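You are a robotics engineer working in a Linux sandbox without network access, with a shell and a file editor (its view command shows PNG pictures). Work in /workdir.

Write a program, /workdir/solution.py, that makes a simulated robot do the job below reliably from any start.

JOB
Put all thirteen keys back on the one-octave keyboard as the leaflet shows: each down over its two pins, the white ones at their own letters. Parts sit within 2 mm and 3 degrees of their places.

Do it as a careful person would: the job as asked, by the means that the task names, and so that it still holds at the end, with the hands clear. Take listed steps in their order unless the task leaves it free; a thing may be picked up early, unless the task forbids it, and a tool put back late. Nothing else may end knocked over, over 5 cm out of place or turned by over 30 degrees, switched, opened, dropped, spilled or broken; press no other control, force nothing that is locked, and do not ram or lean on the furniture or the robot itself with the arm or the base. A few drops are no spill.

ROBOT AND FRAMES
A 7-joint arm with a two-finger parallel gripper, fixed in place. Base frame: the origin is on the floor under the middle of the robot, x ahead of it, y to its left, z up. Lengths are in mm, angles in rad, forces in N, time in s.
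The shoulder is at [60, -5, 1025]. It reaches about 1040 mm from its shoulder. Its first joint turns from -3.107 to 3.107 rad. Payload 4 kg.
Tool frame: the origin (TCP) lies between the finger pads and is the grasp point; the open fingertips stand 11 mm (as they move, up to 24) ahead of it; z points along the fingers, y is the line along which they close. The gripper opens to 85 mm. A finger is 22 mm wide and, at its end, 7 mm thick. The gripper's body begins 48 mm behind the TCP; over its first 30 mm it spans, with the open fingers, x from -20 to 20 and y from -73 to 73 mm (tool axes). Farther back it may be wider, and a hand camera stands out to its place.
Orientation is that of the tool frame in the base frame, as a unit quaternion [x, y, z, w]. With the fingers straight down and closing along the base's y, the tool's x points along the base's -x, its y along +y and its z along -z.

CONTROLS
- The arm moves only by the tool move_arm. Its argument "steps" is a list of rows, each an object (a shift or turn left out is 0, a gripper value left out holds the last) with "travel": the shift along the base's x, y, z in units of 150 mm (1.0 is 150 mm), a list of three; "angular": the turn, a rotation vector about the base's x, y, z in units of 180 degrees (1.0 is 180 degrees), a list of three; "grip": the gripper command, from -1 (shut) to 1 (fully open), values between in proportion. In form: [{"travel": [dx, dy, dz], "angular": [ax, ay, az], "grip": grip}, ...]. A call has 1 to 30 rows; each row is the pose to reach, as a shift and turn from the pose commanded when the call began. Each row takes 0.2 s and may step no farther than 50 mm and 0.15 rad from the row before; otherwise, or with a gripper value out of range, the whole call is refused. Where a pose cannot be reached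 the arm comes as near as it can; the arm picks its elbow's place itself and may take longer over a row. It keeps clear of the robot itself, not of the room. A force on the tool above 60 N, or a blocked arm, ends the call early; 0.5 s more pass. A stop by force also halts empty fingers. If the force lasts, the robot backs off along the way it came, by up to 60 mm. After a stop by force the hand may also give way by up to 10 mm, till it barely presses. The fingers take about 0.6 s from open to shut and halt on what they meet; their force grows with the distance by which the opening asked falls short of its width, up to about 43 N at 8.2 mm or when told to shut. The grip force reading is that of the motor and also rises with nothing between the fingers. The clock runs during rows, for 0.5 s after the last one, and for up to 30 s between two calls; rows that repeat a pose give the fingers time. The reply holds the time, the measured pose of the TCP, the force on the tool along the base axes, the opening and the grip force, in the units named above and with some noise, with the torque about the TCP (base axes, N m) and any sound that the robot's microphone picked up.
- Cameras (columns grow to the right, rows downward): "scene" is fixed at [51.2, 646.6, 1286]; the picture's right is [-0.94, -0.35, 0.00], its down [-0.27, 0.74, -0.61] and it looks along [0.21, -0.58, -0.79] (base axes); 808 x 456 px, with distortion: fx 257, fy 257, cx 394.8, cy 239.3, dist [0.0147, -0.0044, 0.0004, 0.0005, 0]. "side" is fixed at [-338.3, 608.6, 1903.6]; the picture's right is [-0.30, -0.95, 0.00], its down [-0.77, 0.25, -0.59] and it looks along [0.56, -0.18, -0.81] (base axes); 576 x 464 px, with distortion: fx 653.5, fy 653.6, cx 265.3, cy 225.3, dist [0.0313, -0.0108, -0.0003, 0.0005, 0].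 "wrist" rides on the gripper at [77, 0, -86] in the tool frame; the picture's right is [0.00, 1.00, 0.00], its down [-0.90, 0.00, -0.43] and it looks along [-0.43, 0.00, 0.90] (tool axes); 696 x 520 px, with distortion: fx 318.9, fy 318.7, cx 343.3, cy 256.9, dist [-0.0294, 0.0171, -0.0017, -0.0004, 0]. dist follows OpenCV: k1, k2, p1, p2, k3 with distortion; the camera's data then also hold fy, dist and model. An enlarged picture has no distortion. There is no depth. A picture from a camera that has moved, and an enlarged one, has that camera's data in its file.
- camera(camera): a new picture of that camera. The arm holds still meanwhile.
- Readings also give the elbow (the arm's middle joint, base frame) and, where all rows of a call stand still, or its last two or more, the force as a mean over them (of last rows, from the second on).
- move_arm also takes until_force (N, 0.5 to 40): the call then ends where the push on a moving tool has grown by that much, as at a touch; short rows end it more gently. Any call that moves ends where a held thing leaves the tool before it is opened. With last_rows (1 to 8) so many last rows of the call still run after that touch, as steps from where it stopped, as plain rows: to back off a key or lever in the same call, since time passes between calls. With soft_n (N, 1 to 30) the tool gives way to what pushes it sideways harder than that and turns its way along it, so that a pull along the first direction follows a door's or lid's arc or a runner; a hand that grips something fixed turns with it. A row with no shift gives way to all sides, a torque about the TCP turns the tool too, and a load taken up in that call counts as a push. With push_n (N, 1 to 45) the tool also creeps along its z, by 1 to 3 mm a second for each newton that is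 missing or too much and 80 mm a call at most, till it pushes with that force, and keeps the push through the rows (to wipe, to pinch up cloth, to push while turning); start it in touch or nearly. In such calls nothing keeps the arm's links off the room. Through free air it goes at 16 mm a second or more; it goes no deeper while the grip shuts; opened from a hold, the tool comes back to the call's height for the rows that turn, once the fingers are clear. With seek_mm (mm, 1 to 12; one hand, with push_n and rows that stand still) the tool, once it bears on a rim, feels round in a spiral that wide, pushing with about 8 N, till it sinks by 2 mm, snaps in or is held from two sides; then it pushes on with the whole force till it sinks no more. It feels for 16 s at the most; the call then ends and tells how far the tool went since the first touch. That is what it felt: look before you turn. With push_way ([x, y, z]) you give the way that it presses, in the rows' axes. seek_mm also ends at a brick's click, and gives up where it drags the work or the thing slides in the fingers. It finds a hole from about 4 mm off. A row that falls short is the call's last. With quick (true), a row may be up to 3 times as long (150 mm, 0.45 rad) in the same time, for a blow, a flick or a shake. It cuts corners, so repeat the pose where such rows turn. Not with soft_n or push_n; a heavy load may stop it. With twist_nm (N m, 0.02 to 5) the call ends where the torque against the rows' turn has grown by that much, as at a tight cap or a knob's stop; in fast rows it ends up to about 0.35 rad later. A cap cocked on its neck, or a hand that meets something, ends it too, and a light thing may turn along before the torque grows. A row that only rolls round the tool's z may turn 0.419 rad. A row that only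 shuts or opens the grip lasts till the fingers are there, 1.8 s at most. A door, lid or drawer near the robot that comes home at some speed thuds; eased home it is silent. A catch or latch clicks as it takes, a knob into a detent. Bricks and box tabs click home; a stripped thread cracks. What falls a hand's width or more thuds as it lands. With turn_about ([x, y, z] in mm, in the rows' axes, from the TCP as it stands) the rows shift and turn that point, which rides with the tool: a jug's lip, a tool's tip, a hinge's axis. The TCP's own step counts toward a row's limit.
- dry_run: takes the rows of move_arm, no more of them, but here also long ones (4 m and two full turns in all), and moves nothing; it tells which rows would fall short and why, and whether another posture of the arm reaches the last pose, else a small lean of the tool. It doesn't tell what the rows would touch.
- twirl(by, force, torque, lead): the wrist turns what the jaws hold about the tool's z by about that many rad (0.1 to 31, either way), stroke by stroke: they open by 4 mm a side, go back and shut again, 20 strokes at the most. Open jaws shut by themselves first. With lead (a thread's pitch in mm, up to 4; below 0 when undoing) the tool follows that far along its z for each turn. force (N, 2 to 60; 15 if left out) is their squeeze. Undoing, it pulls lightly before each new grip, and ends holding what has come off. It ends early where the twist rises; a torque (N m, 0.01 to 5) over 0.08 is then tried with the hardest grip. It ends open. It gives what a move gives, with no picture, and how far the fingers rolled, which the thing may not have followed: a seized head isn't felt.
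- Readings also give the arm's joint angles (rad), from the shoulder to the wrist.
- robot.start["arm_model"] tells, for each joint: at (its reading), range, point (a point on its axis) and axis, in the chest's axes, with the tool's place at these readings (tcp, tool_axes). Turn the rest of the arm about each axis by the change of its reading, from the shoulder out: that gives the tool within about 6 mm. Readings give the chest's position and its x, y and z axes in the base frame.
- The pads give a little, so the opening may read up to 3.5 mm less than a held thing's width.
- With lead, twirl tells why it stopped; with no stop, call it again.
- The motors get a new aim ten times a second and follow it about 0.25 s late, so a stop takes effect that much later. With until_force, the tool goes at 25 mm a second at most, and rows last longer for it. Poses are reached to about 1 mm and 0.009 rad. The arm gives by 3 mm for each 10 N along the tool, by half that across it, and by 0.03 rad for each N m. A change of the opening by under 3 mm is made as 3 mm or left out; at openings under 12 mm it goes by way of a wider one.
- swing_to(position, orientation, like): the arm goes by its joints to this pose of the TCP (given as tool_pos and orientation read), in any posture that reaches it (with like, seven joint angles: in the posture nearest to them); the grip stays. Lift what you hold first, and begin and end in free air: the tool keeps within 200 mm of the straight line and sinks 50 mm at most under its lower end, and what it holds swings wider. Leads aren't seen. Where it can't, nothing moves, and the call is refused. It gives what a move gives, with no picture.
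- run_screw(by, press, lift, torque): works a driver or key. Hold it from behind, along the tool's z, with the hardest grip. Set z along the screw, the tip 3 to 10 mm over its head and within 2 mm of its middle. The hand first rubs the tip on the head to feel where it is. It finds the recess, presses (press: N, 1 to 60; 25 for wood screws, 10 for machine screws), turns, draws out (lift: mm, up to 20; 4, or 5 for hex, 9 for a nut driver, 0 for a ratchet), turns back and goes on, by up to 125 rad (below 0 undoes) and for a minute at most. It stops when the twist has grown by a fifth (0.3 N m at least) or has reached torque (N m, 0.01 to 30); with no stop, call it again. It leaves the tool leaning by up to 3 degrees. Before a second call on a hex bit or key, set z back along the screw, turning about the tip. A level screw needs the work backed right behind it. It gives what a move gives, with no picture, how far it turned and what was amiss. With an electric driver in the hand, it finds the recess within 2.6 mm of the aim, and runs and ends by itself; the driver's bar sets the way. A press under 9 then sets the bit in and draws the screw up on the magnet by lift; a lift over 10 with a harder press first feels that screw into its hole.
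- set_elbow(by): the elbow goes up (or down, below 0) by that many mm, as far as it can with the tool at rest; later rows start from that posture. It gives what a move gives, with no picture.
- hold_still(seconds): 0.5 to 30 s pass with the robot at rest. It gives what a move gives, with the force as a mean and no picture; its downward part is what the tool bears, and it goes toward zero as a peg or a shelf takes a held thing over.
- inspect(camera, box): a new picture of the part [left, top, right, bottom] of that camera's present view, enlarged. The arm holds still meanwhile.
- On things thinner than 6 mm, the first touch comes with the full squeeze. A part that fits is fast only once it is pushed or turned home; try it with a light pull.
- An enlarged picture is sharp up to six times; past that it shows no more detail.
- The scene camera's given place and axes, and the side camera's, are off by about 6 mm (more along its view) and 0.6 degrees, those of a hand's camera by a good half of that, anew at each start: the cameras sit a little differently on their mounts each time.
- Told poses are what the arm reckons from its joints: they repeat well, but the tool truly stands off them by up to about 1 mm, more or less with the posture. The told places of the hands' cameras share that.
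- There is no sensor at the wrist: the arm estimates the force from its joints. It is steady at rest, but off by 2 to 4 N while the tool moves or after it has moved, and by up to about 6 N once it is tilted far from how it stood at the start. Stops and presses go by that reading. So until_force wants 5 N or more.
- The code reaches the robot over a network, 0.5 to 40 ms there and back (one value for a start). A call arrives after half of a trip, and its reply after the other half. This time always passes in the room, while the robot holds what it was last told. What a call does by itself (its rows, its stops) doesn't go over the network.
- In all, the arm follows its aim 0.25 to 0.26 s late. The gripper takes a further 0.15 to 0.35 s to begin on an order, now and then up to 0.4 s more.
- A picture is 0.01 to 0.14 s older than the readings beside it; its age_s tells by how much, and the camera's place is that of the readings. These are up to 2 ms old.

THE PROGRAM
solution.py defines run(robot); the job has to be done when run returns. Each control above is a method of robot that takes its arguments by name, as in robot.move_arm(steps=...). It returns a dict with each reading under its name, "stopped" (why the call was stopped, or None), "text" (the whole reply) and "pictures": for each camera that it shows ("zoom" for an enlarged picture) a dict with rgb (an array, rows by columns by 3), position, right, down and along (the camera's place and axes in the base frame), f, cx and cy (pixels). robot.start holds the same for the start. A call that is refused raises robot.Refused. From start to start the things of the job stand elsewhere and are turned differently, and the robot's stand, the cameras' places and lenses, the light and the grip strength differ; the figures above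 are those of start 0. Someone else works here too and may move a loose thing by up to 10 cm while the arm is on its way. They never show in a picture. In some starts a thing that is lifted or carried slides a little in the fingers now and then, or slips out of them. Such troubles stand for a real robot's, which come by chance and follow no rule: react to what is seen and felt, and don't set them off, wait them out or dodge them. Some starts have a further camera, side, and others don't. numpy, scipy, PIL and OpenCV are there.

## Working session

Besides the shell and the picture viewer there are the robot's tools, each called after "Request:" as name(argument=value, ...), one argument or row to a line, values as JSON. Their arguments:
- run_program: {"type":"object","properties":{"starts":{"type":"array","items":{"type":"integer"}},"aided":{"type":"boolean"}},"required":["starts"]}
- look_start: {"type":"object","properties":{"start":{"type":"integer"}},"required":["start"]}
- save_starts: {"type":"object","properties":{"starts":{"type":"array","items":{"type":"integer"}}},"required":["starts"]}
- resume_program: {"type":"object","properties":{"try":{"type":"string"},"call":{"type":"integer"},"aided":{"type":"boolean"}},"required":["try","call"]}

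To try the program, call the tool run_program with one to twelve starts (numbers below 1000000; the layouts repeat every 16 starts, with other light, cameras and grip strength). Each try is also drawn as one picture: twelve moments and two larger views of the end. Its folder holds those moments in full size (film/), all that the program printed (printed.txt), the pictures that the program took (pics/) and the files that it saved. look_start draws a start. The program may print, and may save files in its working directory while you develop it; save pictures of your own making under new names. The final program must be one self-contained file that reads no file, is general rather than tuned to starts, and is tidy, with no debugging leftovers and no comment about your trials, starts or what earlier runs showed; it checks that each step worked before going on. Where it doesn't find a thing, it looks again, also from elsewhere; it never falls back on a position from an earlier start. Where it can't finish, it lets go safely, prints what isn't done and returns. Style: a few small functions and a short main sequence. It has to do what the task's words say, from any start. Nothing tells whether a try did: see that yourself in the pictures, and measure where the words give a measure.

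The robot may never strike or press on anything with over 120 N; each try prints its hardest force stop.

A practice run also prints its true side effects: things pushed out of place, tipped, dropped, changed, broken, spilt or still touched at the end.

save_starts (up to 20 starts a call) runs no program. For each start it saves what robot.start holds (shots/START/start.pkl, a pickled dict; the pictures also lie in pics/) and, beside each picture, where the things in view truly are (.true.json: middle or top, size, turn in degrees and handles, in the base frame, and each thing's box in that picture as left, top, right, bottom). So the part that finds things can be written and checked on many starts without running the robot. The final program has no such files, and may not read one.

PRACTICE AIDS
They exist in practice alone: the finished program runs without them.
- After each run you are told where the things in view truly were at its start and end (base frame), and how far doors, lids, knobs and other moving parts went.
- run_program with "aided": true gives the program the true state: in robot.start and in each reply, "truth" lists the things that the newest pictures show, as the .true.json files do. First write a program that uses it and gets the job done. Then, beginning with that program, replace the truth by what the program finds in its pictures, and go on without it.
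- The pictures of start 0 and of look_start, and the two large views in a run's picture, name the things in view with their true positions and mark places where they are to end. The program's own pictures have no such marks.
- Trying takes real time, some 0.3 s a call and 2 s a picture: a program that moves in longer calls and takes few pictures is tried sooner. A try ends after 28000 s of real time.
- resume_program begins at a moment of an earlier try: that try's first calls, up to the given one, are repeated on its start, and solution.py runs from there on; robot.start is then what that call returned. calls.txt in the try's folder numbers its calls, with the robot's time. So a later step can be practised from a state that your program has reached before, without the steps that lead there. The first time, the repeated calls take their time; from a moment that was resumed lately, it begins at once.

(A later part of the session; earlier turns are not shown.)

Request:
run_program(
  starts=[105,122],
  aided=true,
)

```text
start 105: the program ran to its end; ended at 1195 s after 882 calls; force stops 0; side effects: none; picture: runs/010_start105/film.png
truly, at the start (base frame, mm): keyboard chassis middle [482.0, 414.0, 764.0], turned -142.0 degrees; white key middle [593.0, 238.0, 755.0], turned -45.0 degrees; white key middle [280.0, 550.0, 755.0], turned -45.0 degrees; white key middle [666.0, 164.0, 755.0], turned -45.0 degrees; white key middle [206.0, 624.0, 755.0], turned -45.0 degrees; white key middle [317.0, 513.0, 755.0], turned -45.0 degrees; white key middle [629.0, 201.0, 755.0], turned -45.0 degrees; white key middle [243.0, 587.0, 755.0], turned -45.0 degrees; white key middle [556.0, 274.0, 755.0], turned -45.0 degrees; black key middle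 [289.0, 739.0, 761.0], turned -86.0 degrees; black key middle [379.0, 662.0, 761.0], turned -45.0 degrees; black key middle [421.0, 619.0, 761.0], turned -45.0 degrees; black key middle [672.0, 368.0, 761.0], turned -45.0 degrees; black key middle [718.0, 322.0, 761.0], turned -45.0 degrees; work mat middle [482.0, 440.0, 743.0], turned -45.0 degrees
truly, at the end (base frame, mm): keyboard chassis middle [482.0, 414.0, 764.0], turned -142.0 degrees; white key middle [536.0, 479.0, 775.0], turned -142.0 degrees; white key middle [517.0, 465.0, 775.0], turned -142.0 degrees; white key middle [498.0, 450.0, 775.0], turned -142.0 degrees; white key middle [480.0, 435.0, 775.0], turned -142.0 degrees; white key middle [462.0, 421.0, 775.0], turned -142.0 degrees; white key middle [443.0, 406.0, 775.0], turned -142.0 degrees; white key middle [424.0, 392.0, 775.0], turned -142.0 degrees; white key middle [406.0, 378.0, 775.0], turned -142.0 degrees; black key middle [289.0, 739.0, 761.0], turned -86.0 degrees; black key middle [379.0, 662.0, 761.0], turned -45.0 degrees; black key middle [447.0, 376.0, 781.0], turned -142.0 degrees; black key middle [468.0, 393.0, 781.0], turned -142.0 degrees; black key middle [718.0, 322.0, 761.0], turned -45.0 degrees; work mat middle [482.0, 440.0, 743.0], turned -45.0 degrees; leaflet middle [656.0, 672.0, 873.0], turned -45.0 degrees
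D: injected drop
E: injected drop
E: it slipped out of the fingers
F: injected drop
A: injected drop
high C: injected drop
C#: it is no longer where it was seen
C#: the fingers met something on the way down
C#: the arm was held up on its way
C#: the arm was held up on its way
C#: the arm was held up on its way
C#: the arm was held up on its way
C#: the arm was held up on its way
C#: the arm was held up on its way
C#: the arm was held up on its way
C#: the arm was held up on its way
C#: the arm was held up on its way
C#: the arm was held up on its way
C#: the arm was held up on its way
C#: the arm was held up on its way
D#: the arm was held up on its way
D#: the arm was held up on its way
D#: the arm was held up on its way
D#: the arm was held up on its way
D#: the arm was held up on its way
D#: the arm was held up on its way
D#: the arm was held up on its way
D#: the arm was held up on its way
D#: the arm was held up on its way
D#: the arm was held up on its way
D#: the arm was held up on its way
D#: the arm was held up on its way
D#: the arm was held up on its way
D#: the arm was held up on its way
F#: the arm was held up on its way
F#: the arm was held up on its way
F#: the arm was held up on its way
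F#: the arm was held up on its way
F#: the arm was held up on its way
F#: the arm was held up on its way
F#: the arm was held up on its way
F#: the arm was held up on its way
F#: the arm was held up on its way
F#: the arm was held up on its way
F#: the arm was held up on its way
F#: the arm was held up on its way
F#: the arm was held up on its way
F#: the arm was held up on its way
G#: the arm was held up on its way
G#: the arm was held up on its way
G#: the arm was held up on its way
G#: the arm was held up on its way
G#: the arm was held up on its way
G#: the arm was held up on its way
G#: the arm was held up on its way
G#: injected drop
A#: injected drop
Not done: C#, D#, F#

start 122: the program ran to its end; ended at 2531 s after 1909 calls; force stops 0; side effects: none; picture: runs/010_start122/film.png
truly, at the start (base frame, mm): keyboard chassis middle [530.0, 417.0, 764.0], turned -45.0 degrees; white key middle [628.0, 202.0, 755.0], turned -45.0 degrees; white key middle [315.0, 515.0, 755.0], turned -45.0 degrees; white key middle [739.0, 107.0, 755.0], turned -162.0 degrees; white key middle [242.0, 588.0, 755.0], turned -45.0 degrees; white key middle [352.0, 478.0, 755.0], turned -45.0 degrees; white key middle [665.0, 165.0, 755.0], turned -45.0 degrees; white key middle [279.0, 552.0, 755.0], turned -45.0 degrees; white key middle [591.0, 239.0, 755.0], turned -45.0 degrees; black key middle [372.0, 669.0, 761.0], turned -45.0 degrees; black key middle [414.0, 626.0, 761.0], turned -45.0 degrees; black key middle [457.0, 584.0, 761.0], turned -45.0 degrees; black key middle [708.0, 333.0, 761.0], turned -45.0 degrees; black key middle [754.0, 287.0, 761.0], turned -45.0 degrees; work mat middle [518.0, 404.0, 743.0], turned -45.0 degrees
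truly, at the end (base frame, mm): keyboard chassis middle [530.0, 417.0, 764.0], turned -45.0 degrees; white key middle [459.0, 463.0, 775.0], turned -45.0 degrees; white key middle [477.0, 446.0, 775.0], turned -45.0 degrees; white key middle [493.0, 430.0, 775.0], turned -45.0 degrees; white key middle [509.0, 413.0, 775.0], turned -45.0 degrees; white key middle [526.0, 397.0, 775.0], turned -45.0 degrees; white key middle [542.0, 380.0, 775.0], turned -45.0 degrees; white key middle [559.0, 363.0, 775.0], turned -45.0 degrees; white key middle [576.0, 347.0, 775.0], turned -45.0 degrees; black key middle [372.0, 669.0, 761.0], turned -45.0 degrees; black key middle [414.0, 627.0, 761.0], turned -45.0 degrees; black key middle [283.0, 546.0, 790.0], turned -69.0 degrees; black key middle [708.0, 333.0, 761.0], turned -45.0 degrees; black key middle [754.0, 287.0, 761.0], turned -45.0 degrees; work mat middle [518.0, 405.0, 743.0], turned -45.0 degrees; leaflet middle [726.0, 636.0, 873.0], turned -47.0 degrees
 fingers did not close on it as planned
D#: injected drop
D#: it is no longer where it was seen
D#: the fingers did not close on it as planned
D#: it is no longer where it was seen
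D#: the fingers did not close on it as planned
D#: the fingers did not close on it as planned
D#: the fingers did not close on it as planned
D#: the fingers did not close on it as planned
D#: the fingers did not close on it as planned
D#: the fingers did not close on it as planned
D#: the fingers did not close on it as planned
D#: the fingers did not close on it as planned
F#: the fingers did not close on it as planned
F#: the fingers did not close on it as planned
F#: the fingers did not close on it as planned
F#: the fingers did not close on it as planned
F#: the fingers did not close on it as planned
F#: the fingers did not close on it as planned
F#: the fingers did not close on it as planned
F#: the fingers did not close on it as planned
F#: the arm was held up on its way
F#: the fingers did not close on it as planned
F#: the fingers did not close on it as planned
F#: the fingers did not close on it as planned
F#: the fingers did not close on it as planned
F#: the fingers did not close on it as planned
G#: the fingers did not close on it as planned
G#: the fingers did not close on it as planned
G#: the fingers did not close on it as planned
G#: the fingers did not close on it as planned
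G#: the fingers did not close on it as planned
G#: the fingers did not close on it as planned
G#: the fingers did not close on it as planned
G#: the arm was held up on its way
G#: the fingers did not close on it as planned
G#: the fingers did not close on it as planned
G#: the fingers did not close on it as planned
G#: the fingers did not close on it as planned
G#: it is no longer where it was seen
G#: the fingers did not close on it as planned
A#: the fingers did not close on it as planned
A#: the fingers did not close on it as planned
A#: the fingers did not close on it as planned
A#: the fingers did not close on it as planned
A#: it is no longer where it was seen
A#: the fingers did not close on it as planned
A#: it is no longer where it was seen
A#: the fingers did not close on it as planned
A#: the fingers did not close on it as planned
A#: the fingers did not close on it as planned
A#: the fingers did not close on it as planned
A#: the fingers did not close on it as planned
A#: the fingers did not close on it as planned
A#: it is no longer where it was seen
Not done: C#, D#, F#, G#, A#
```

```bash
cd /workdir; ls; ls runs; wc -l src/*.py; cat build.sh; cat src/a_parts.py src/b_vision.py
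```

```text
build.sh
dev
old
pics
runs
shots
solution.py
src
start0
tr.py
002_start1
003_start3
004_start2
005_start0
005_start11
005_start12
005_start14
005_start4
005_start8
006_start0
007_start0
008_start1
008_start11
008_start2
008_start3
008_start4
008_start8
009_start10
009_start13
009_start5
009_start6
009_start7
009_start9
010_start105
010_start122
  237 src/a_parts.py
  206 src/b_vision.py
  109 src/c_arm.py
  222 src/d_bench.py
  247 src/e_job.py
 1021 total
#!/bin/bash
# build.sh final | build.sh DROPS
cd /workdir
if [ "$1" = final ]; then cat src/[a-e]_*.py > solution.py; else (cat src/[a-e]_*.py dev/rec.py; echo "DROPS=$1"; cat dev/trace.py $2) > solution.py; fi
python3 -B -c "import solution" && wc -l solution.py
"""Puts the thirteen keys back on the one-octave keyboard, in the leaflet's order.

Parts are located by fitting their edges to the hand camera's pictures.
Poses are 4 x 4 matrices; lengths are in mm and angles in rad.
"""
from contextlib import suppress
from dataclasses import dataclass
from itertools import cycle, product

import cv2
import numpy as np
from numpy.linalg import inv, norm
from scipy.optimize import least_squares
from scipy.spatial import ConvexHull
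from scipy.spatial.transform import Rotation

X, Y, Z = np.eye(3)


# ---------------------------------------------------------------- poses

def pose(shift=(0, 0, 0), turn=(0, 0, 0)):
    out = np.eye(4)
    out[:3, :3] = Rotation.from_rotvec(turn).as_matrix()
    out[:3, 3] = shift
    return out


def turn_about(point, turn):
    return pose(point, turn) @ pose(-point)


def apply(at, points):
    return np.asarray(points) @ at[:3, :3].T + at[:3, 3]


def offset(a, b):
    """The shift and turn from pose a to pose b, in a's axes."""
    step = inv(a) @ b
    return np.r_[step[:3, 3], Rotation.from_matrix(step[:3, :3]).as_rotvec()]


def unit(v):
    return v / np.maximum(norm(v, axis=-1, keepdims=True), 1e-9)


def wrap(angle):
    return (angle + np.pi) % (2 * np.pi) - np.pi


def bearing(v):
    return np.arctan2(v[1], v[0])


def levelled(at, height):
    return pose((*at[:2, 3], height), (bearing(at[:3, 1]) - np.pi / 2) * Z)


def swing(a, b):
    """The shortest turn from direction a to direction b."""
    axis = np.cross(a, b)
    return unit(axis) * np.arctan2(norm(axis), a @ b)


# ---------------------------------------------------------------- the parts' shapes

# The chassis frame: origin under its middle, x from low to high notes, y toward the letters.
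BED = 20.0
NOTES = ("C", "C#", "D", "D#", "E", "F", "F#", "G", "G#", "A", "A#", "B", "high C")
WHITES = [note for note in NOTES if "#" not in note]
BLACKS = [note for note in NOTES if "#" in note]
TAIL_X = dict(zip(NOTES, (-86.75, -72.75, -58.75, -44.75, -30.75, -16.82, -3.38,
                          10.06, 23.5, 36.94, 50.38, 63.82, 82.25)))
HEAD_X = dict(zip(WHITES, (np.arange(8) - 3.5) * 23.5))
TAIL_WIDTH = dict(zip(WHITES, (13.3, 13.3, 13.3, 12.15, 12.15, 12.15, 12.15, 22.3)))
PIN_TIPS = [*((x, 40, 36) for x in TAIL_X.values()), *((x, -63, 30.5) for x in HEAD_X.values()),
            *((TAIL_X[note], -18, 30.5) for note in BLACKS)]
LETTER_HUE = dict(zip(WHITES, (0, 24, 52, 118, 182, 224, 282, 0)))

# A point on an edge: its direction, the normals and tones of the faces to its left and right,
# and, for the outline of a pin, the pin's radius.
EDGE = np.dtype([("at", float, 3), ("along", float, 3), ("faces", float, (2, 3)),
                 ("tones", float, 2), ("radius", float)])


@dataclass(eq=False)
class Shape:
    edges: np.ndarray
    solids: list  # convex pieces, as the planes that bound them


def solid(points):
    return np.unique(ConvexHull(np.array(list(points))).equations.round(6), axis=0)


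def block(xs, ys, zs):
    return solid(product(xs, ys, zs))


def moved(solids, at):
    back = inv(at)
    return [planes @ back for planes in solids]


def distances(points, solids):
    """For each point, a lower bound on its distance from the nearest solid; below 0 inside one."""
    return np.min([(points @ planes[:, :3].T + planes[:, 3]).max(axis=-1) for planes in solids], axis=0)


def line(a, b, faces, tones, radius=0.0):
    a, b = np.array(a, float), np.array(b, float)
    count = int(1.8 * np.sqrt(max(norm(b - a) - 1.5, 0)))
    return np.array([(a + (b - a) * (i + 1) / (count + 1), unit(b - a), faces, tones, radius)
                     for i in range(count)], EDGE)


def ring(centre, radius, tones, count, slants=(0, 0)):
    """A level circle; slants are the angles by which the faces inside and outside it lean outward."""
    spokes = [np.cos(a) * X + np.sin(a) * Y for a in np.arange(count) * 2 * np.pi / count]
    return np.array([(centre + radius * s, np.cross(Z, s), [np.cos(a) * Z + np.sin(a) * s for a in slants], tones, 0)
                     for s in spokes], EDGE)


def pin(x, y, top):
    foot, shoulder, dull = (x, y, BED), (x, y, top - 4), (-2, -2)
    return np.concatenate([line(foot, shoulder, (Z, Z), (0, -2), -1.96), line(foot, shoulder, (Z, Z), (-2, 0), 1.96),
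                           ring(foot, 1.96, dull, 8, (np.pi / 2, np.pi)), ring(shoulder, 1.96, dull, 8, (1.2, np.pi / 2)),
                           ring((x, y, top), 0.5, dull, 8, (0, 1.2))])


def prism(foot, top, tone):
    """The edges between two level outlines that run anticlockwise."""
    count = len(foot)
    walls = [unit(np.cross(foot[(i + 1) % count] - foot[i], top[i] - foot[i])) for i in range(count)]
    edges = []
    for i, wall in enumerate(walls):
        j = (i + 1) % count
        edges += [line(top[i], top[j], (Z, wall), tone), line(foot[i], foot[j], (wall, -Z), tone)]
        if wall.any() and walls[i - 1].any():
            edges.append(line(foot[i], top[i], (walls[i - 1], wall), tone))
    return np.concatenate(edges)


def oblong(x0, x1, y0, y1, z):
    return np.array([(x0, y0, z), (x1, y0, z), (x1, y1, z), (x0, y1, z)], float)


def chassis_shapes():
    """The chassis by its rounded outline, and by its sharp marks: letter discs and pins."""
    frame = [(-124.5, 124.5, 54.5, 91.5, 33.5), (-124.5, -96, -91.5, 54, 23.5), (96, 124.5, -91.5, 54, 23.5)]
    solids = [block(b[:2], b[2:4], (0, b[4])) for b in frame] + [block((-96, 96), (-90, 55), (0, BED))]
    outline = [prism(oblong(*b[:4], 0), oblong(*b), 0) for b in frame]
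    marks = [ring((x, 72, 34.6), 7.5, (1, 0), 24) for x in HEAD_X.values()]
    marks += [pin(*tip) for tip in PIN_TIPS]
    return Shape(np.concatenate(outline), solids), Shape(np.concatenate(marks), solids)


def white_shape(note):
    head, tail, top = HEAD_X[note] - TAIL_X[note], TAIL_WIDTH[note] / 2, 8.9
    left, right = head - 11.15, head + 11.15
    plan = np.array([(left, -69.9), (right, -69.9), (right, -20), (tail, -20),
                     (tail, 69.9), (-tail, 69.9), (-tail, -20), (left, -20)]).round(1)
    edges = [prism(np.c_[plan, [-top] * 8], np.c_[plan, [top] * 8], 1),
             ring((head, -53, 9.25), 7.5, (0, 1), 24), ring((0, 58.05, top), 2.27, (0, 1), 16)]
    return Shape(np.concatenate(edges), [block((left, right), (-69.9, -20), (-top, top)),
                                         block((-tail, tail), (-69.9, 69.9), (-top, top))])


def black_shape():
    foot, waist = oblong(-5.6, 5.6, -43.9, 43.9, -14.9), oblong(-5.6, 5.6, -43.9, 43.9, 3.9)
    cap, crown = oblong(-5.6, 5.6, -43.9, 22, 3.9), oblong(-4.6, 4.6, -37.7, 21.6, 14.9)
    upper = prism(cap, crown, -1)
    edges = [prism(foot, waist, -1), upper[upper["at"][:, 2] > 4], ring((0, 32, 3.9), 2.3, (-2, -1), 16)]
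    edges = np.concatenate(edges)
    seam = (abs(edges["at"][:, 2] - 3.9) < 0.01) & (abs(edges["at"][:, 1] + 11) < 32.8)
    return Shape(edges[~seam], [solid([*foot, *waist]), solid([*(cap - Z), *crown])])


def fingertip_shape():
    """The open fingers' tips in the tool frame, as the hand camera sees them."""
    edges = []
    for side in (1, -1):
        corners = [(11, 49, 11), (11, 43, 11)], [(8, 42.5, 11), (-8, 42.5, 11)], [(-11, 42.5, 8), (-11, 42.5, -20)]
        edges += [line(*(np.array(ends) * (1, side, 1) + (0.55, -0.1, -0.5))[::side], (-Z, -Z), (-1, 0)) for ends in corners]
    return Shape(np.concatenate(edges), [])


def tip_ahead(opening):
    """How far the fingertips stand ahead of the TCP; they swing on an arc."""
    return np.sqrt(57.0 ** 2 - (opening / 2 - 6) ** 2) - 32.8


def gripper_solids(opening):
    tip, pad = tip_ahead(opening), opening / 2
    solids = [block((-20, 20), (-75, 75), (-80, -50))]
    for side in (1, -1):
        solids.append(block((-12, 12.5), (side * (pad - 0.6), side * (pad + 15)), (tip - 39, tip + 1)))
        solids.append(block((-19, 19), (side * (pad + 1), side * 75), (-80, tip - 46)))
        solids.append(block((-13, 13), (side * (pad + 1), side * (pad + 25)), (tip - 50, tip - 30)))
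    return solids


def hand_points(opening):
    """Points on the fingers, the gripper's body and the camera, in the tool frame."""
    fingers = [(x, side * (opening / 2 + out * (7 + 0.2 * back)), tip_ahead(opening) - back) for x, side, out, back
               in product(np.linspace(-11, 11, 7), (1, -1), (0, 0.5, 1), (0, 5, 10, 20, 30, 40))]
    return np.array([*fingers, *product((-20, 20), np.linspace(-73, 73, 9), [-48]),
                     *product((-40, 60, 100), np.linspace(-45, 45, 5), [-78])])


OUTLINE, MARKS = chassis_shapes()
PINS = [block((x - 2, x + 2), (y - 2, y + 2), (BED, top)) for x, y, top in PIN_TIPS]
FINGERTIPS = fingertip_shape()
BLACK_KEY = black_shape()
SHAPE = {note: white_shape(note) if note in WHITES else BLACK_KEY for note in NOTES}
# A key's frame lies in the middle of its shank; HALF is half the shank's size.
HALF = {note: np.array((TAIL_WIDTH[note] / 2, 70, 9) if note in WHITES else (5.75, 44, 15)) for note in NOTES}
SEAT = {note: pose((TAIL_X[note], 52 - HALF[note][1], BED + HALF[note][2])) for note in NOTES}


@dataclass(eq=False)
class Key:
    """A key, and how well pictures bear its pose out. The black ones are alike: any does for any black note."""
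    note: str
    at: np.ndarray
    score: float = 0.0

    @property
    def points(self):
        return apply(self.at, SHAPE[self.note].edges["at"])

    @property
    def solids(self):
        return moved(SHAPE[self.note].solids, self.at)

    def seen_from(self, frame):
        return Key(self.note, inv(frame) @ self.at, self.score)


# ---------------------------------------------------------------- seeing

GRAZING = 0.12  # glossy faces seen more flatly than this only mirror their background


class View:
    """A picture without distortion, with its camera's pose and the solids that block its sight."""

    def __init__(self, picture, at=None, blinds=()):
        self.f, self.centre = picture["f"], np.array([picture["cx"], picture["cy"]])
        self.lens = np.array([[self.f, 0, picture["cx"]], [0, self.f, picture["cy"]], [0, 0, 1]])
        rgb = np.ascontiguousarray(picture["rgb"])
        if picture.get("dist") is not None:
            rgb = cv2.undistort(rgb, self.lens, np.array(picture["dist"], float))
        self.rgb = cv2.GaussianBlur(rgb.astype(np.float32), (0, 0), 0.7)
        self.size = np.array(rgb.shape[1::-1])
        axes = Rotation.from_matrix(np.c_[picture["right"], picture["down"], picture["along"]])
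        self.at = pose(picture["position"], axes.as_rotvec()) if at is None else at
        self.blinds = list(blinds)

    def scale(self, at):
        return self.f / norm(self.at[:3, 3] - at[:3, 3])

    def pixels(self, points):
        seen = apply(inv(self.at), points)
        return seen[..., :2] / np.maximum(seen[..., 2:], 1) * self.f + self.centre

    def shows(self, points, solids=()):
        pixels = self.pixels(points)
        shown = ((pixels > 4) & (pixels < self.size - 5)).all(axis=1)
        for planes in [*self.blinds, *solids]:
            height = points @ planes[:, :3].T + planes[:, 3] + 0.2
            climb = (self.at[:3, 3] - points) @ planes[:, :3].T + 1e-9
            crossing = -height / climb
            shown &= np.where(climb < 0, crossing, 0).max(axis=1) >= np.where(climb > 0, crossing, 1).min(axis=1)
        return shown

    def colours(self, pixels, quality=cv2.INTER_CUBIC):
        return cv2.remap(self.rgb, pixels.astype(np.float32), None, quality, borderMode=cv2.BORDER_REPLICATE)


def edges_in_sight(view, shape, at, solids):
    """The edge points that the view shows, with their normals in the picture, the change in
    lightness to be expected along these, and how far they move along them with the pose."""
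    edges, eye = shape.edges, apply(inv(at), view.at[:3, 3])
    sight = unit(eye - edges["at"])
    right = np.cross(edges["along"], sight)
    points = edges["at"] + unit(right) * edges["radius"][:, None]
    facing = (edges["faces"] * sight[:, None]).sum(axis=2) > GRAZING
    light = facing * (edges["tones"] + 0.5 * (edges["faces"] @ at[2, :3]) * (edges["tones"] != 0))
    dull_crease = facing.all(axis=1) & (edges["tones"] < -1).all(axis=1)
    used = facing.any(axis=1) & ~dull_crease & (norm(right, axis=1) > 0.45)
    used &= view.shows(apply(at, points), [*moved(shape.solids, at), *solids])
    points, rises = points[used], np.round(2 * (light[used, 1] - light[used, 0]))
    pixels = view.pixels(apply(at, points))
    flow = np.stack([view.pixels(apply(at, points + 0.01 * axis)) - pixels for axis in (X, Y, Z)], axis=2) / 0.01
    normals = unit(np.einsum("nij,nj->ni", flow, edges["along"][used]))[:, ::-1] * (-1, 1)
    pull = np.einsum("ni,nij->nj", normals, flow)
    return points, normals, rises, np.c_[pull, np.cross(points, pull)]


def nearest_steps(view, pixels, normals, rises, span):
    """How far along each normal the likeliest step in colour lies, and how clear it is from 0 to 1."""
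    ticks = np.arange(-np.ceil(span) - 1, np.ceil(span) + 1.1, 0.5)
    across = pixels[:, None] + ticks[:, None] * normals[:, None]
    aside = (normals[:, ::-1] * (1.5, -1.5))[:, None]
    profile = sum(view.colours(across + k * aside) for k in (-1, 0, 1)) / 3
    slope = profile[:, 2:] - profile[:, :-2]
    steep = norm(slope, axis=2)
    before, here, after = steep[:, :-2], steep[:, 1:-1], steep[:, 2:]
    contrast = here * ((here >= before) & (here > after)) / (norm(profile[:, 2:-2], axis=2) + 40)
    expected = np.where(slope[:, 1:-1].sum(axis=2) * rises[:, None] < 0, 0.25, 1)
    best = np.arange(len(pixels)), (contrast * expected * np.exp(-(ticks[2:-2] / span) ** 2)).argmax(axis=1)
    fine = 0.25 * (before - after)[best] / np.minimum((before - 2 * here + after)[best], -1e-6)
    return ticks[2:-2][best[1]] + fine.clip(-0.5, 0.5), ((contrast[best] - 0.015) / 0.03).clip(0, 1)


def match_edges(view, shape, at, span, solids):
    points, normals, rises, slopes = edges_in_sight(view, shape, at, solids)
    if not len(points):
        return rises, rises, slopes
    return *nearest_steps(view, view.pixels(apply(at, points)), normals, rises, span), slopes


def fit(views, shape, guess, error, freedom, solids=()):
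    """Refines a pose that is up to error mm off; freedom is its spread along and about its axes.

    Returns the pose and the share of the edges in sight that the pictures bear out.
    """
    at, stiffness = guess, 1 / np.square(freedom)
    scales = [view.scale(guess) for view in views]
    for reach in error * np.array([1, 1, 0.6, 0.35, 0.2, 0.1, 0]):
        spans = [max(reach * scale, 2.5) for scale in scales]
        matches = [match_edges(view, shape, at, span, solids) for view, span in zip(views, spans)]
        misses, weights, slopes = map(np.concatenate, zip(*matches))
        if len(misses) < 25:
            return guess, 0.0
        step, drift = np.zeros(6), offset(guess, at)
        for slack in max(spans) * np.array([1, 0.5, 0.25, 0.15, 0.15]):
            trust = weights / (slack ** 2 + (misses - slopes @ step) ** 2) / 4
            step = np.linalg.solve((slopes.T * trust) @ slopes + np.diag(stiffness),
                                   (slopes.T * trust) @ misses - stiffness * drift)
        at = at @ pose(step[:3], step[3:])
    return at, np.mean(weights * (abs(misses - slopes @ step) < max(0.7, 0.3 * max(scales))))


def slide_onto(view, shape, guess, solids=()):
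    """Of many level shifts and turns of the guess, the one that puts most edges on steps in colour."""
    points, normals, rises, _ = (part[::2] for part in edges_in_sight(view, shape, guess, solids))
    if len(points) < 12:
        return guess
    shifts = np.array(list(product(np.linspace(-12, 12, 11), np.linspace(-12, 12, 11), [0])))
    turned = [turn_about(guess[:3, 3], turn * Z) @ guess for turn in np.linspace(-0.18, 0.18, 9)]
    pixels = view.pixels(np.concatenate([apply(at, points) + shifts[:, None] for at in turned]))
    left, right = (view.colours(pixels + side * view.scale(guess) * normals, cv2.INTER_LINEAR) for side in (-1.6, 1.6))
    step = (right - left) / (right + left + 40)
    support = np.tanh(2 * abs(step).sum(axis=2)) * (step.sum(axis=2) * rises >= 0)
    turn, shift = divmod(support.mean(axis=1).argmax(), len(shifts))
    return pose(shifts[shift]) @ turned[turn]


def best_spots(view, feature, height, inside, outside, cell, turns, count):
    """Level poses at which a feature is high in the inside boxes and low in the outside ones.

    Boxes are (x, y, width, length) on the plane at that height. Returns (contrast, pose), best first.
    """
    eye, look = view.at[:3, 3], view.at[:3, :3] @ inv(view.lens) @ (*view.size / 2, 1)
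    half = int(min(1.15 * view.size[0] / 2 / view.f * (eye[2] - height), 900) / cell)
    middle = eye + look * (height - eye[2]) / min(look[2], -0.5)
    grid = np.array([[cell, 0, -half * cell], [0, cell, -half * cell], [0, 0, 0], [0, 0, 1]])
    found = []
    for turn in turns:
        plane = pose((*middle[:2], height), turn * Z)
        plan = cv2.warpPerspective(feature, view.lens @ (inv(view.at) @ plane @ grid)[:3], (2 * half, 2 * half),
                                   flags=cv2.INTER_LINEAR | cv2.WARP_INVERSE_MAP, borderMode=cv2.BORDER_REPLICATE)
        high, low = ([np.roll(cv2.blur(plan, (int(w / cell) | 1, int(l / cell) | 1)),
                              (-round(y / cell), -round(x / cell)), (0, 1)) for x, y, w, l in boxes]
                     for boxes in (inside, outside))
        contrast = 0.7 * (np.min(high, 0) - np.max(low, 0)) + 0.3 * (np.mean(high, 0) - np.mean(low, 0))
        rows, columns = np.nonzero((contrast == cv2.dilate(contrast, np.ones((9, 9)))) & (contrast > 0.05))
        points = apply(plane, np.c_[columns - half, rows - half, 0 * rows] * cell)
        shown = view.shows(points)
        found += [(value, point, turn) for value, point in zip(contrast[rows, columns][shown], points[shown])]
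    spots = []
    for value, point, turn in sorted(found, key=lambda spot: -spot[0]):
        if len(spots) < count and all(norm(point - at[:3, 3]) > 25 for _, at in spots):
            spots.append((value, pose(point, turn * Z)))
    return spots


def spot_chassis(view, heights):
    """The best match for the chassis' red frame, as (contrast, rough pose)."""
    red, green, blue = np.log(view.rgb + 10).transpose(2, 0, 1)
    redness = (2.5 * (red - green - abs(green - blue))).clip(0, 1)
    inside = [(-110, -20, 22, 135), (110, -20, 22, 135), (-70, 73, 105, 32), (70, 73, 105, 32)]
    outside = [(0, -25, 165, 120), (-142, 0, 20, 180), (142, 0, 20, 180), (0, 112, 240, 20), (0, -108, 240, 20)]
    spots = [spot for height in heights if height < view.at[2, 3] - 150
             for spot in best_spots(view, redness, height + 25, inside, outside, 7, np.arange(48) * np.pi / 24, 1)]
    contrast, at = max(spots, key=lambda spot: spot[0], default=(0, np.eye(4)))
    return contrast, at @ pose(-25 * Z)


def key_colour(view, note):
    """High where a picture is light, for a white key, or dark and without colour, for a black one."""
    least, most = view.rgb.min(axis=2), view.rgb.max(axis=2)
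    return np.log(least + most + 20) if note in WHITES else -np.log(3 * most - 2 * least + 20)


def changes(view, earlier, plane):
    """High where a picture differs from an earlier one that was taken from about the same place."""
    corners = apply(plane, oblong(-100, 100, -100, 100, 0))
    warp = cv2.getPerspectiveTransform(*(one.pixels(corners).astype(np.float32) for one in (earlier, view)))
    before = cv2.warpPerspective(earlier.rgb, warp, view.size.tolist(), borderMode=cv2.BORDER_REPLICATE)
    ratio = np.log((view.rgb + 20) / (before + 20))
    changed = (8 * abs(ratio - np.median(ratio, axis=(0, 1))).max(axis=2) - 0.5).clip(0, 1)
    return cv2.morphologyEx(cv2.medianBlur(changed, 3), cv2.MORPH_CLOSE, np.ones((15, 15)))


def spot_bars(view, feature, note, height, count):
    """Rough poses of bars of that key's size in which a feature is high."""
    long = HALF[note][1]
    inside = [(0, y * long, 9, 0.38 * long) for y in np.linspace(-0.76, 0.76, 5)]
    outside = [(x, 0, 6, 1.8 * long) for x in (-24, 24)] + [(0, y, 12, 6) for y in (-long - 12, long + 12)]
    return [at for _, at in best_spots(view, feature, height, inside, outside, 2, np.arange(36) * np.pi / 36, count)]


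def wrong_letter(view, note, at):
    """From 0 to 1: how far the colour of a white key's letter disc is from that note's."""
    spots = apply(at, ring((HEAD_X[note] - TAIL_X[note], -53, 9.25), 6.2, (0, 0), 16)["at"])
    spots = spots[view.shows(spots, moved(SHAPE[note].solids, at))]
    if len(spots) < 8 or unit(view.at[:3, 3] - at[:3, 3]) @ at[:3, 2] < 0.4:
        return 0.0
    colour = np.median(view.colours(view.pixels(spots)[None]), axis=1, keepdims=True) / 255
    hue, saturation, _ = cv2.cvtColor(colour, cv2.COLOR_RGB2HSV)[0, 0]
    return 1.0 if saturation < 0.15 else min(abs(wrap(np.radians(hue - LETTER_HUE[note]))), 1.0)


def fit_key(views, guess, error, freedom, solids=()):
    at, score = fit(views, SHAPE[guess.note], guess.at, error, freedom, solids)
    return Key(guess.note, at, score - (0.25 * wrong_letter(views[-1], guess.note, at) if guess.note in WHITES else 0))


def best(keys):
    return max(keys, key=lambda key: key.score)
```

```bash
cd /workdir; cat src/c_arm.py src/d_bench.py
```

```text
# ---------------------------------------------------------------- moving

WIDE_OPEN = 85.0
FROM_ABOVE = pose(turn=np.pi * unit(X + Y))  # the tool over a key: closing across it, the camera over its tail


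class Trouble(Exception):
    """A step did not work."""


class Arm:
    def __init__(self, robot):
        self.robot, self.state = robot, robot.start
        model = robot.start["arm_model"]
        shoulder, elbow, wrist = np.array(model["point"])[[1, 3, 5]]
        self.shoulder = shoulder + robot.start["chest position"]
        self.span = norm(elbow - shoulder) + norm(wrist - elbow)
        self.wrist = -norm(model["tcp"] - wrist) * Z
        self.camera = View(robot.start["pictures"]["wrist"])
        self.camera.at = inv(self.tool) @ self.camera.at
        self.aim, self.readings = self.tool, 1  # the commanded pose, averaged from so many readings
        self.load = None  # the key in the fingers, in the tool frame

    @property
    def tool(self):
        return pose(self.state["tool_pos"], Rotation.from_quat(self.state["orientation"]).as_rotvec())

    @property
    def opening(self):
        return self.state["gripper_width"]

    @property
    def load_solids(self):
        return moved(self.load.solids, self.tool) if self.load else []

    def holding_at(self, at):
        """The tool pose that brings the held key to that pose."""
        return at @ inv(self.load.at)

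    def outward(self, point):
        return unit((point - self.shoulder) * (1, 1, 0))

    def reaches(self, tool):
        return norm(apply(tool, self.wrist) - self.shoulder) < self.span - 15

    def leaned(self, tool):
        """That pose, leaning about the fingertips as far as it takes to be in reach."""
        tips = apply(tool, 24 * Z)
        for lean in np.arange(0, 0.7, 0.02):
            leaning = turn_about(tips, lean * np.cross(self.outward(tips), Z)) @ tool
            if self.reaches(leaning):
                break
        return leaning

    def path(self, goal, pace):
        """Tool poses along a straight line, rolling the way that the last joint allows."""
        start = self.aim
        lean = swing(start[:3, 2], goal[:3, 2])
        roll = offset(pose(turn=lean) @ start, goal)[5]
        sweep = wrap(bearing(self.outward(goal[:3, 3])) - bearing(self.outward(start[:3, 3])))
        last_joint = self.state["joint angles"][6] - roll - sweep
        if abs(last_joint) > 3.3:
            roll += 2 * np.pi * np.sign(last_joint)
        shift = goal[:3, 3] - start[:3, 3]
        count = int(max(norm(shift) / pace, np.hypot(norm(lean), roll) / 0.14)) + 1
        return [pose(shift * t) @ turn_about(start[:3, 3], lean * t) @ start @ pose(turn=roll * t * Z)
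                for t in np.arange(1, count + 1) / count]

    def move(self, goal, pace=35, **options):
        """Goes to a tool pose by rows of that length; false if the arm was stopped or fell short."""
        path = self.path(goal, pace)
        for part in (path[first:first + 28] for first in range(0, len(path), 28)):
            rows = [{"travel": ((at[:3, 3] - self.aim[:3, 3]) / 150).tolist(),
                     "angular": (self.aim[:3, :3] @ offset(self.aim, at)[3:] / np.pi).tolist()} for at in part]
            self.state = self.robot.move_arm(steps=rows + rows[-1:], **options)
            miss = offset(part[-1], self.tool)
            if self.state["stopped"] or norm(miss[:3]) > 5 or norm(miss[3:]) > 0.04:
                self.aim, self.readings = self.tool, 0
                break
            self.readings = min(self.readings + 1, 5)
            self.aim = part[-1] @ pose(*np.split(miss / self.readings, 2))
        if self.load and self.opening < 6:
            raise Trouble("it slipped out of the fingers")
        return self.readings > 0

    def grip(self, opening):
        self.state = self.robot.move_arm(steps=[{"grip": min(2 * opening / WIDE_OPEN - 1, 1)}] * 3)

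    def look(self, points=None):
        """A picture from the hand camera, enlarged round the given points."""
        low, high = np.zeros(2), self.camera.size
        if points is not None:
            pixels = self.camera.pixels(apply(inv(self.tool), points)).clip(low, high)
            size = high * np.clip(((np.ptp(pixels, axis=0) + 40) / high).max(), 0.25, 1)
            low = ((pixels.min(axis=0) + pixels.max(axis=0) - size) / 2).clip(0, high - size)
            high = low + size
        reply = self.robot.inspect(camera="wrist", box=[int(v) for v in (*low, *high)])
        return View(reply["pictures"]["zoom"], self.tool @ self.camera.at, moved(gripper_solids(self.opening), self.tool))

    def over(self, point, distance, heading=0.0, lean=0.24):
        """The tool pose that shows a point from above; at heading 0 the camera is on the tool's far side."""
        out = self.outward(point)
        tool = pose(turn=lean * np.cross(out, Z)) @ pose(turn=(bearing(out) + heading) * Z) @ pose(turn=np.pi * X)
        tool[:3, 3] = point - apply(tool @ self.camera.at, distance * unit(Z - 0.22 * Y))
        while not self.reaches(pose(10 * out) @ tool) and norm((tool[:3, 3] - self.shoulder)[:2]) > 400:
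            tool[:3, 3] -= 10 * out
        return tool


# ---------------------------------------------------------------- knowing where things are

LEVEL = (20, 20, 20, 0.003, 0.003, 0.1)
TUMBLED = (8, 8, 8, 0.15, 0.25, 0.2)
# Where to look for keys: aside of and beyond the chassis, as seen from the robot, and the camera's heading.
STATIONS = ((-270, -60, 0), (-270, 90, 0), (270, -60, 0), (270, 90, 0), (420, -90, 0.7), (170, 0, -1.2),
            (0, -80, 0), (0, 60, 0), (-170, 0, 1.2), (-420, -90, -0.7))


class Bench:
    """The chassis, the notes seated in it and the loose keys, as last seen."""

    def __init__(self, arm):
        self.arm, self.chassis = arm, None
        self.seated, self.loose = [], []
        self.places = []  # level places on the mat, where keys have lain
        self.lost = None  # where a key was last known that is there no more
        self.earlier = None  # the last picture of the keyboard in good order
        self.tour = cycle(STATIONS)

    @property
    def mat(self):
        return self.chassis[2, 3]

    @property
    def keyboard(self):
        return Shape(MARKS.edges, MARKS.solids + [s for note in self.seated for s in Key(note, SEAT[note]).solids])

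    def seat(self, note):
        return Key(note, self.chassis @ SEAT[note])

    def solids(self, near, pins=False):
        solids = moved(self.keyboard.solids + PINS * pins, self.chassis) + [s for key in self.loose for s in key.solids]
        table = np.array([[0, 0, 1, 8 - self.mat]])
        return [table] + [planes for planes in solids if distances(near[:3, 3], [planes]) < (180 if pins else 100)]

    def room(self, tool, opening):
        """How far the hand would be from the nearest thing."""
        return distances(apply(tool, hand_points(opening)), self.solids(tool, pins=True)).min()

    def lacking(self, notes):
        """Those of the notes for which no key is seated or known."""
        spare, lacking = [SHAPE[key.note] for key in self.loose], []
        for note in notes:
            if note not in self.seated:
                spare.remove(SHAPE[note]) if SHAPE[note] in spare else lacking.append(note)
        return lacking

    def travel(self, goal):
        """Goes up, across and down, so that the hand and its load pass over everything."""
        arm = self.arm
        points = np.r_[hand_points(20), arm.load.points] if arm.load else hand_points(20)
        top = max([self.mat + 42] + [key.points[:, 2].max() for key in [*self.loose, *map(self.seat, self.seated)]])
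        cruise = top + 15 - min((points @ at[2, :3]).min() for at in (arm.aim, goal))
        way = [pose((cruise - at[2, 3]) * Z) @ at for at in (arm.aim, goal) if at[2, 3] < cruise - 4]
        if not all(arm.move(arm.leaned(at)) for at in [*way, goal]):
            raise Trouble("the arm was held up on its way")

    def sight_chassis(self, view, guess, tilt=0.003):
        rough, _ = fit([view], OUTLINE, slide_onto(view, OUTLINE, guess), 8, LEVEL)
        keyboard, hidden = self.keyboard, self.arm.load_solids
        return fit([view], keyboard, slide_onto(view, keyboard, rough, hidden), 3, (20, 20, 20, tilt, tilt, 0.1), hidden)

    def find_chassis(self, pictures):
        """Looks closely wherever the pictures suggest the chassis, and then all round the robot."""
        arm, known = self.arm, self.chassis is not None
        heights = [self.mat] if known else np.arange(600, 951, 30)
        spots = sorted((spot_chassis(View(picture), heights) for picture in pictures), key=lambda spot: -spot[0])
        leads = [self.chassis[:3, 3]] if known else []
        leads += [at[:3, 3] for contrast, at in spots if contrast > 0.38]
        leads += [apply(pose((*arm.shoulder[:2], 800), turn * Z), 520 * X) for turn in (0, 0.6, 1.2, 0.3, -0.6, -1.2)]
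        for lead in leads:
            (self.travel if known else arm.move)(arm.over(lead, 380))
            view = arm.look()
            _, guess = spot_chassis(view, heights)
            if not known:
                _, guess = spot_chassis(view, guess[2, 3] + np.arange(-20, 21, 10))
            at, score = self.sight_chassis(view, guess)
            if score > 0.6:
                self.chassis = levelled(at, self.mat if known else at[2, 3])
                return
        raise Trouble("the chassis is not to be seen")

    def chassis_in_place(self, view):
        """Checks the chassis in a close picture; if it has been moved, finds it again."""
        at, score = fit([view], self.keyboard, self.chassis, 3, (3, 3, 1, 0.003, 0.003, 0.02), self.arm.load_solids)
        if score > 0.6:
            self.chassis = levelled(at, self.mat)
        else:
            self.find_chassis(self.arm.robot.camera(camera="scene")["pictures"].values())
        return score > 0.6

    def calibrate(self):
        """Finds how the hand camera truly sits, from its own fingertips and the chassis seen from several sides."""
        arm, sightings, own_views = self.arm, [], []
        for distance, heading, lean in ((235, 1.5, 0.25), (250, 0, 0), (290, 0, 0.4), (250, -0.7, 0.1), (235, -1.5, 0.25)):
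            self.travel(arm.over(apply(self.chassis, 25 * Z), distance, heading, lean))
            view = arm.look()
            at, score = self.sight_chassis(view, self.chassis, tilt=0.1)
            if score > 0.65:
                sightings.append((arm.tool, inv(view.at) @ at))
            view.at, view.blinds = arm.camera.at, []
            own_views.append(view)
        tips, score = fit(own_views, FINGERTIPS, np.eye(4), 8, (8, 8, 8, 1e-4, 1e-4, 1e-4))
        corners, between_tips = oblong(-90, 90, -60, 70, 30), (8, 0, 6)

        def poses(x):
            return arm.camera.at @ pose(x[:3], x[3:6]), self.chassis @ pose(x[6:9], x[9] * Z)

        def misfit(x):
            mount, chassis = poses(x)
            gaps = [apply(tool @ mount @ seen, corners) - apply(chassis, corners) for tool, seen in sightings]
            tip_gap = apply(mount @ inv(arm.camera.at) @ tips, between_tips) - between_tips
            return np.r_[np.ravel(gaps), 3 * (score > 0.6) * tip_gap]

        result = least_squares(misfit, np.zeros(10))
        good = len(sightings) >= 4 and result.fun.std() < 1
        if good:
            arm.camera.at, self.chassis = poses(result.x)
        return good

    def resting(self, spot, note):
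        """The pose of the underside of a key-long bar that has come to rest at that spot."""
        along, heights = np.linspace(-1, 1, 36) * HALF[note][1], np.arange(0, 60, 2)
        lattice = np.array(list(product((-4, 0, 4), along, heights))).reshape(3, len(along), -1, 3)
        base = levelled(spot, self.mat)
        ground = (heights * (distances(apply(base, lattice), self.solids(base, pins=True)) < 0.5)).max(axis=(0, 2))
        height, pitch = min(((ground - along * np.tan(pitch)).max(), pitch) for pitch in np.linspace(-0.5, 0.5, 21))
        return base @ pose(height * Z, pitch * X)

    def guesses(self, spot, notes, rolls):
        """The ways in which keys for these notes might lie at a spot."""
        rest = self.resting(spot, notes[0])
        turns = [pose(turn=turn * Z) @ pose(turn=roll * Y) for turn, roll in product((0, np.pi), rolls)]
        return [Key(note, rest @ pose(abs(turn[2, :3]) @ HALF[note] * Z) @ turn) for note, turn in product(notes, turns)]

    def recognise(self, view, guesses):
        """The best fit to the picture from these guesses that is not inside another thing."""
        solids = self.solids(guesses[0].at)
        slid = [Key(guess.note, slide_onto(view, SHAPE[guess.note], guess.at, solids)) for guess in guesses]
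        keys = [fit_key([view], guess, 4, TUMBLED, solids) for guess in slid]
        return best([key for key in keys if distances(key.points, solids).min() > -4] or guesses)

    def scan(self, view, spots, colour, rolls):
        """Adds the lacking keys of one colour that lie at those spots."""
        arm, doubtful = self.arm, []

        def kinds():
            return self.lacking(colour)[:None if colour is WHITES else 1]

        def wanted(at):
            return kinds() and all(distances(at[:3, 3], key.solids) > 4 for key in self.loose)

        rough = [(self.recognise(view, self.guesses(spot, kinds()[:1] + kinds()[1:][-1:], rolls)), spot)
                 for spot in spots if wanted(spot) and unit(view.at[:3, 3] - spot[:3, 3])[2] > 0.7]
        for key, spot in sorted(rough, key=lambda pair: -pair[0].score)[:6]:
            if key.score > 0.35 and wanted(key.at):
                zoom = arm.look(key.points)
                key = self.recognise(zoom, self.guesses(key.at, kinds(), rolls))
                if key.score > 0.8:
                    self.add(key)
                elif key.score > 0.45:
                    doubtful.append((key, zoom))
        return doubtful

    def second_look(self, key, zoom):
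        """Adds a doubtful key if a picture from elsewhere bears it out."""
        arm, centre = self.arm, key.at[:3, 3]
        if SHAPE[key.note] in map(SHAPE.get, self.lacking(NOTES)) and distances(centre, self.solids(key.at)) > 2:
            aside = 110 * np.cross(Z, arm.outward(centre))
            self.travel(arm.over(centre + aside * np.sign(aside @ (centre - zoom.at[:3, 3])), 380))
            key = fit_key([zoom, arm.look(key.points)], key, 5, TUMBLED, self.solids(key.at))
            if key.score > 0.5 and distances(key.points, self.solids(key.at)).min() > -4:
                self.add(key)

    def add(self, key):
        self.loose.append(key)
        if key.note in WHITES and key.at[2, 2] > 0.995 and abs(key.points[:, 2].min() - self.mat) < 2.5:
            outward = key.at[:3, 1] @ self.arm.outward(key.at[:3, 3]) > 0
            self.places.append(levelled(key.at, self.mat) @ pose(turn=(0 if outward else np.pi) * Z))

    def look_for(self, colours, fallen, changed=False):
        """Looks for keys from where the hand is; fallen ones may lie any way up, also on the keyboard."""
        view, doubtful = self.arm.look(), []
        for colour in colours:
            feature = changes(view, self.earlier, pose(35 * Z) @ self.chassis) if changed else key_colour(view, colour[0])
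            spots = []
            for height, on_keyboard in ((14, False), (40, True))[:1 + fallen]:
                bars = spot_bars(view, feature, colour[0], self.mat + height, 4 if changed else 25)
                spots += [at for at in bars if (abs(offset(self.chassis, at)[:2]) < (125, 92)).all() == on_keyboard]
            doubtful += self.scan(view, spots, colour, np.arange(8 if changed else 4 if fallen else 1) * np.pi / (4 if changed else 2))
        for key, zoom in sorted(doubtful, key=lambda pair: -pair[0].score):
            self.second_look(key, zoom)

    def go_to_station(self):
        aside, beyond, heading = next(self.tour)
        out = self.arm.outward(self.chassis[:3, 3])
        self.travel(self.arm.over(self.chassis[:3, 3] + aside * np.cross(Z, out) + beyond * out, 360, heading))

    def survey(self):
        for _ in range(4):
            self.go_to_station()
            self.look_for((WHITES, BLACKS), fallen=False)

    def find(self, note):
        """A loose key for that note, the nearest to the keyboard; searches while one of its kind is lacking."""
        colour, kind = (WHITES, [note]) if note in WHITES else (BLACKS, BLACKS)
        lost, self.lost = self.lost, None
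        if lost is not None and self.earlier and self.lacking(kind) and norm(offset(self.chassis, lost)[:2]) < 190:
            self.travel(self.earlier.at @ inv(self.arm.camera.at))
            self.look_for([colour], fallen=True, changed=True)
        if lost is not None and self.lacking(kind):
            self.travel(self.arm.over(levelled(lost, self.mat)[:3, 3], 340))
            self.look_for([colour], fallen=True)
        for _ in STATIONS:
            if self.lacking(kind):
                self.go_to_station()
                self.look_for([colour], fallen=True)
        keys = [key for key in self.loose if SHAPE[key.note] is SHAPE[note]]
        return min(keys, key=lambda key: norm(offset(self.chassis, key.at)[:2]) + 500 * key.at[2, 2], default=None)
```

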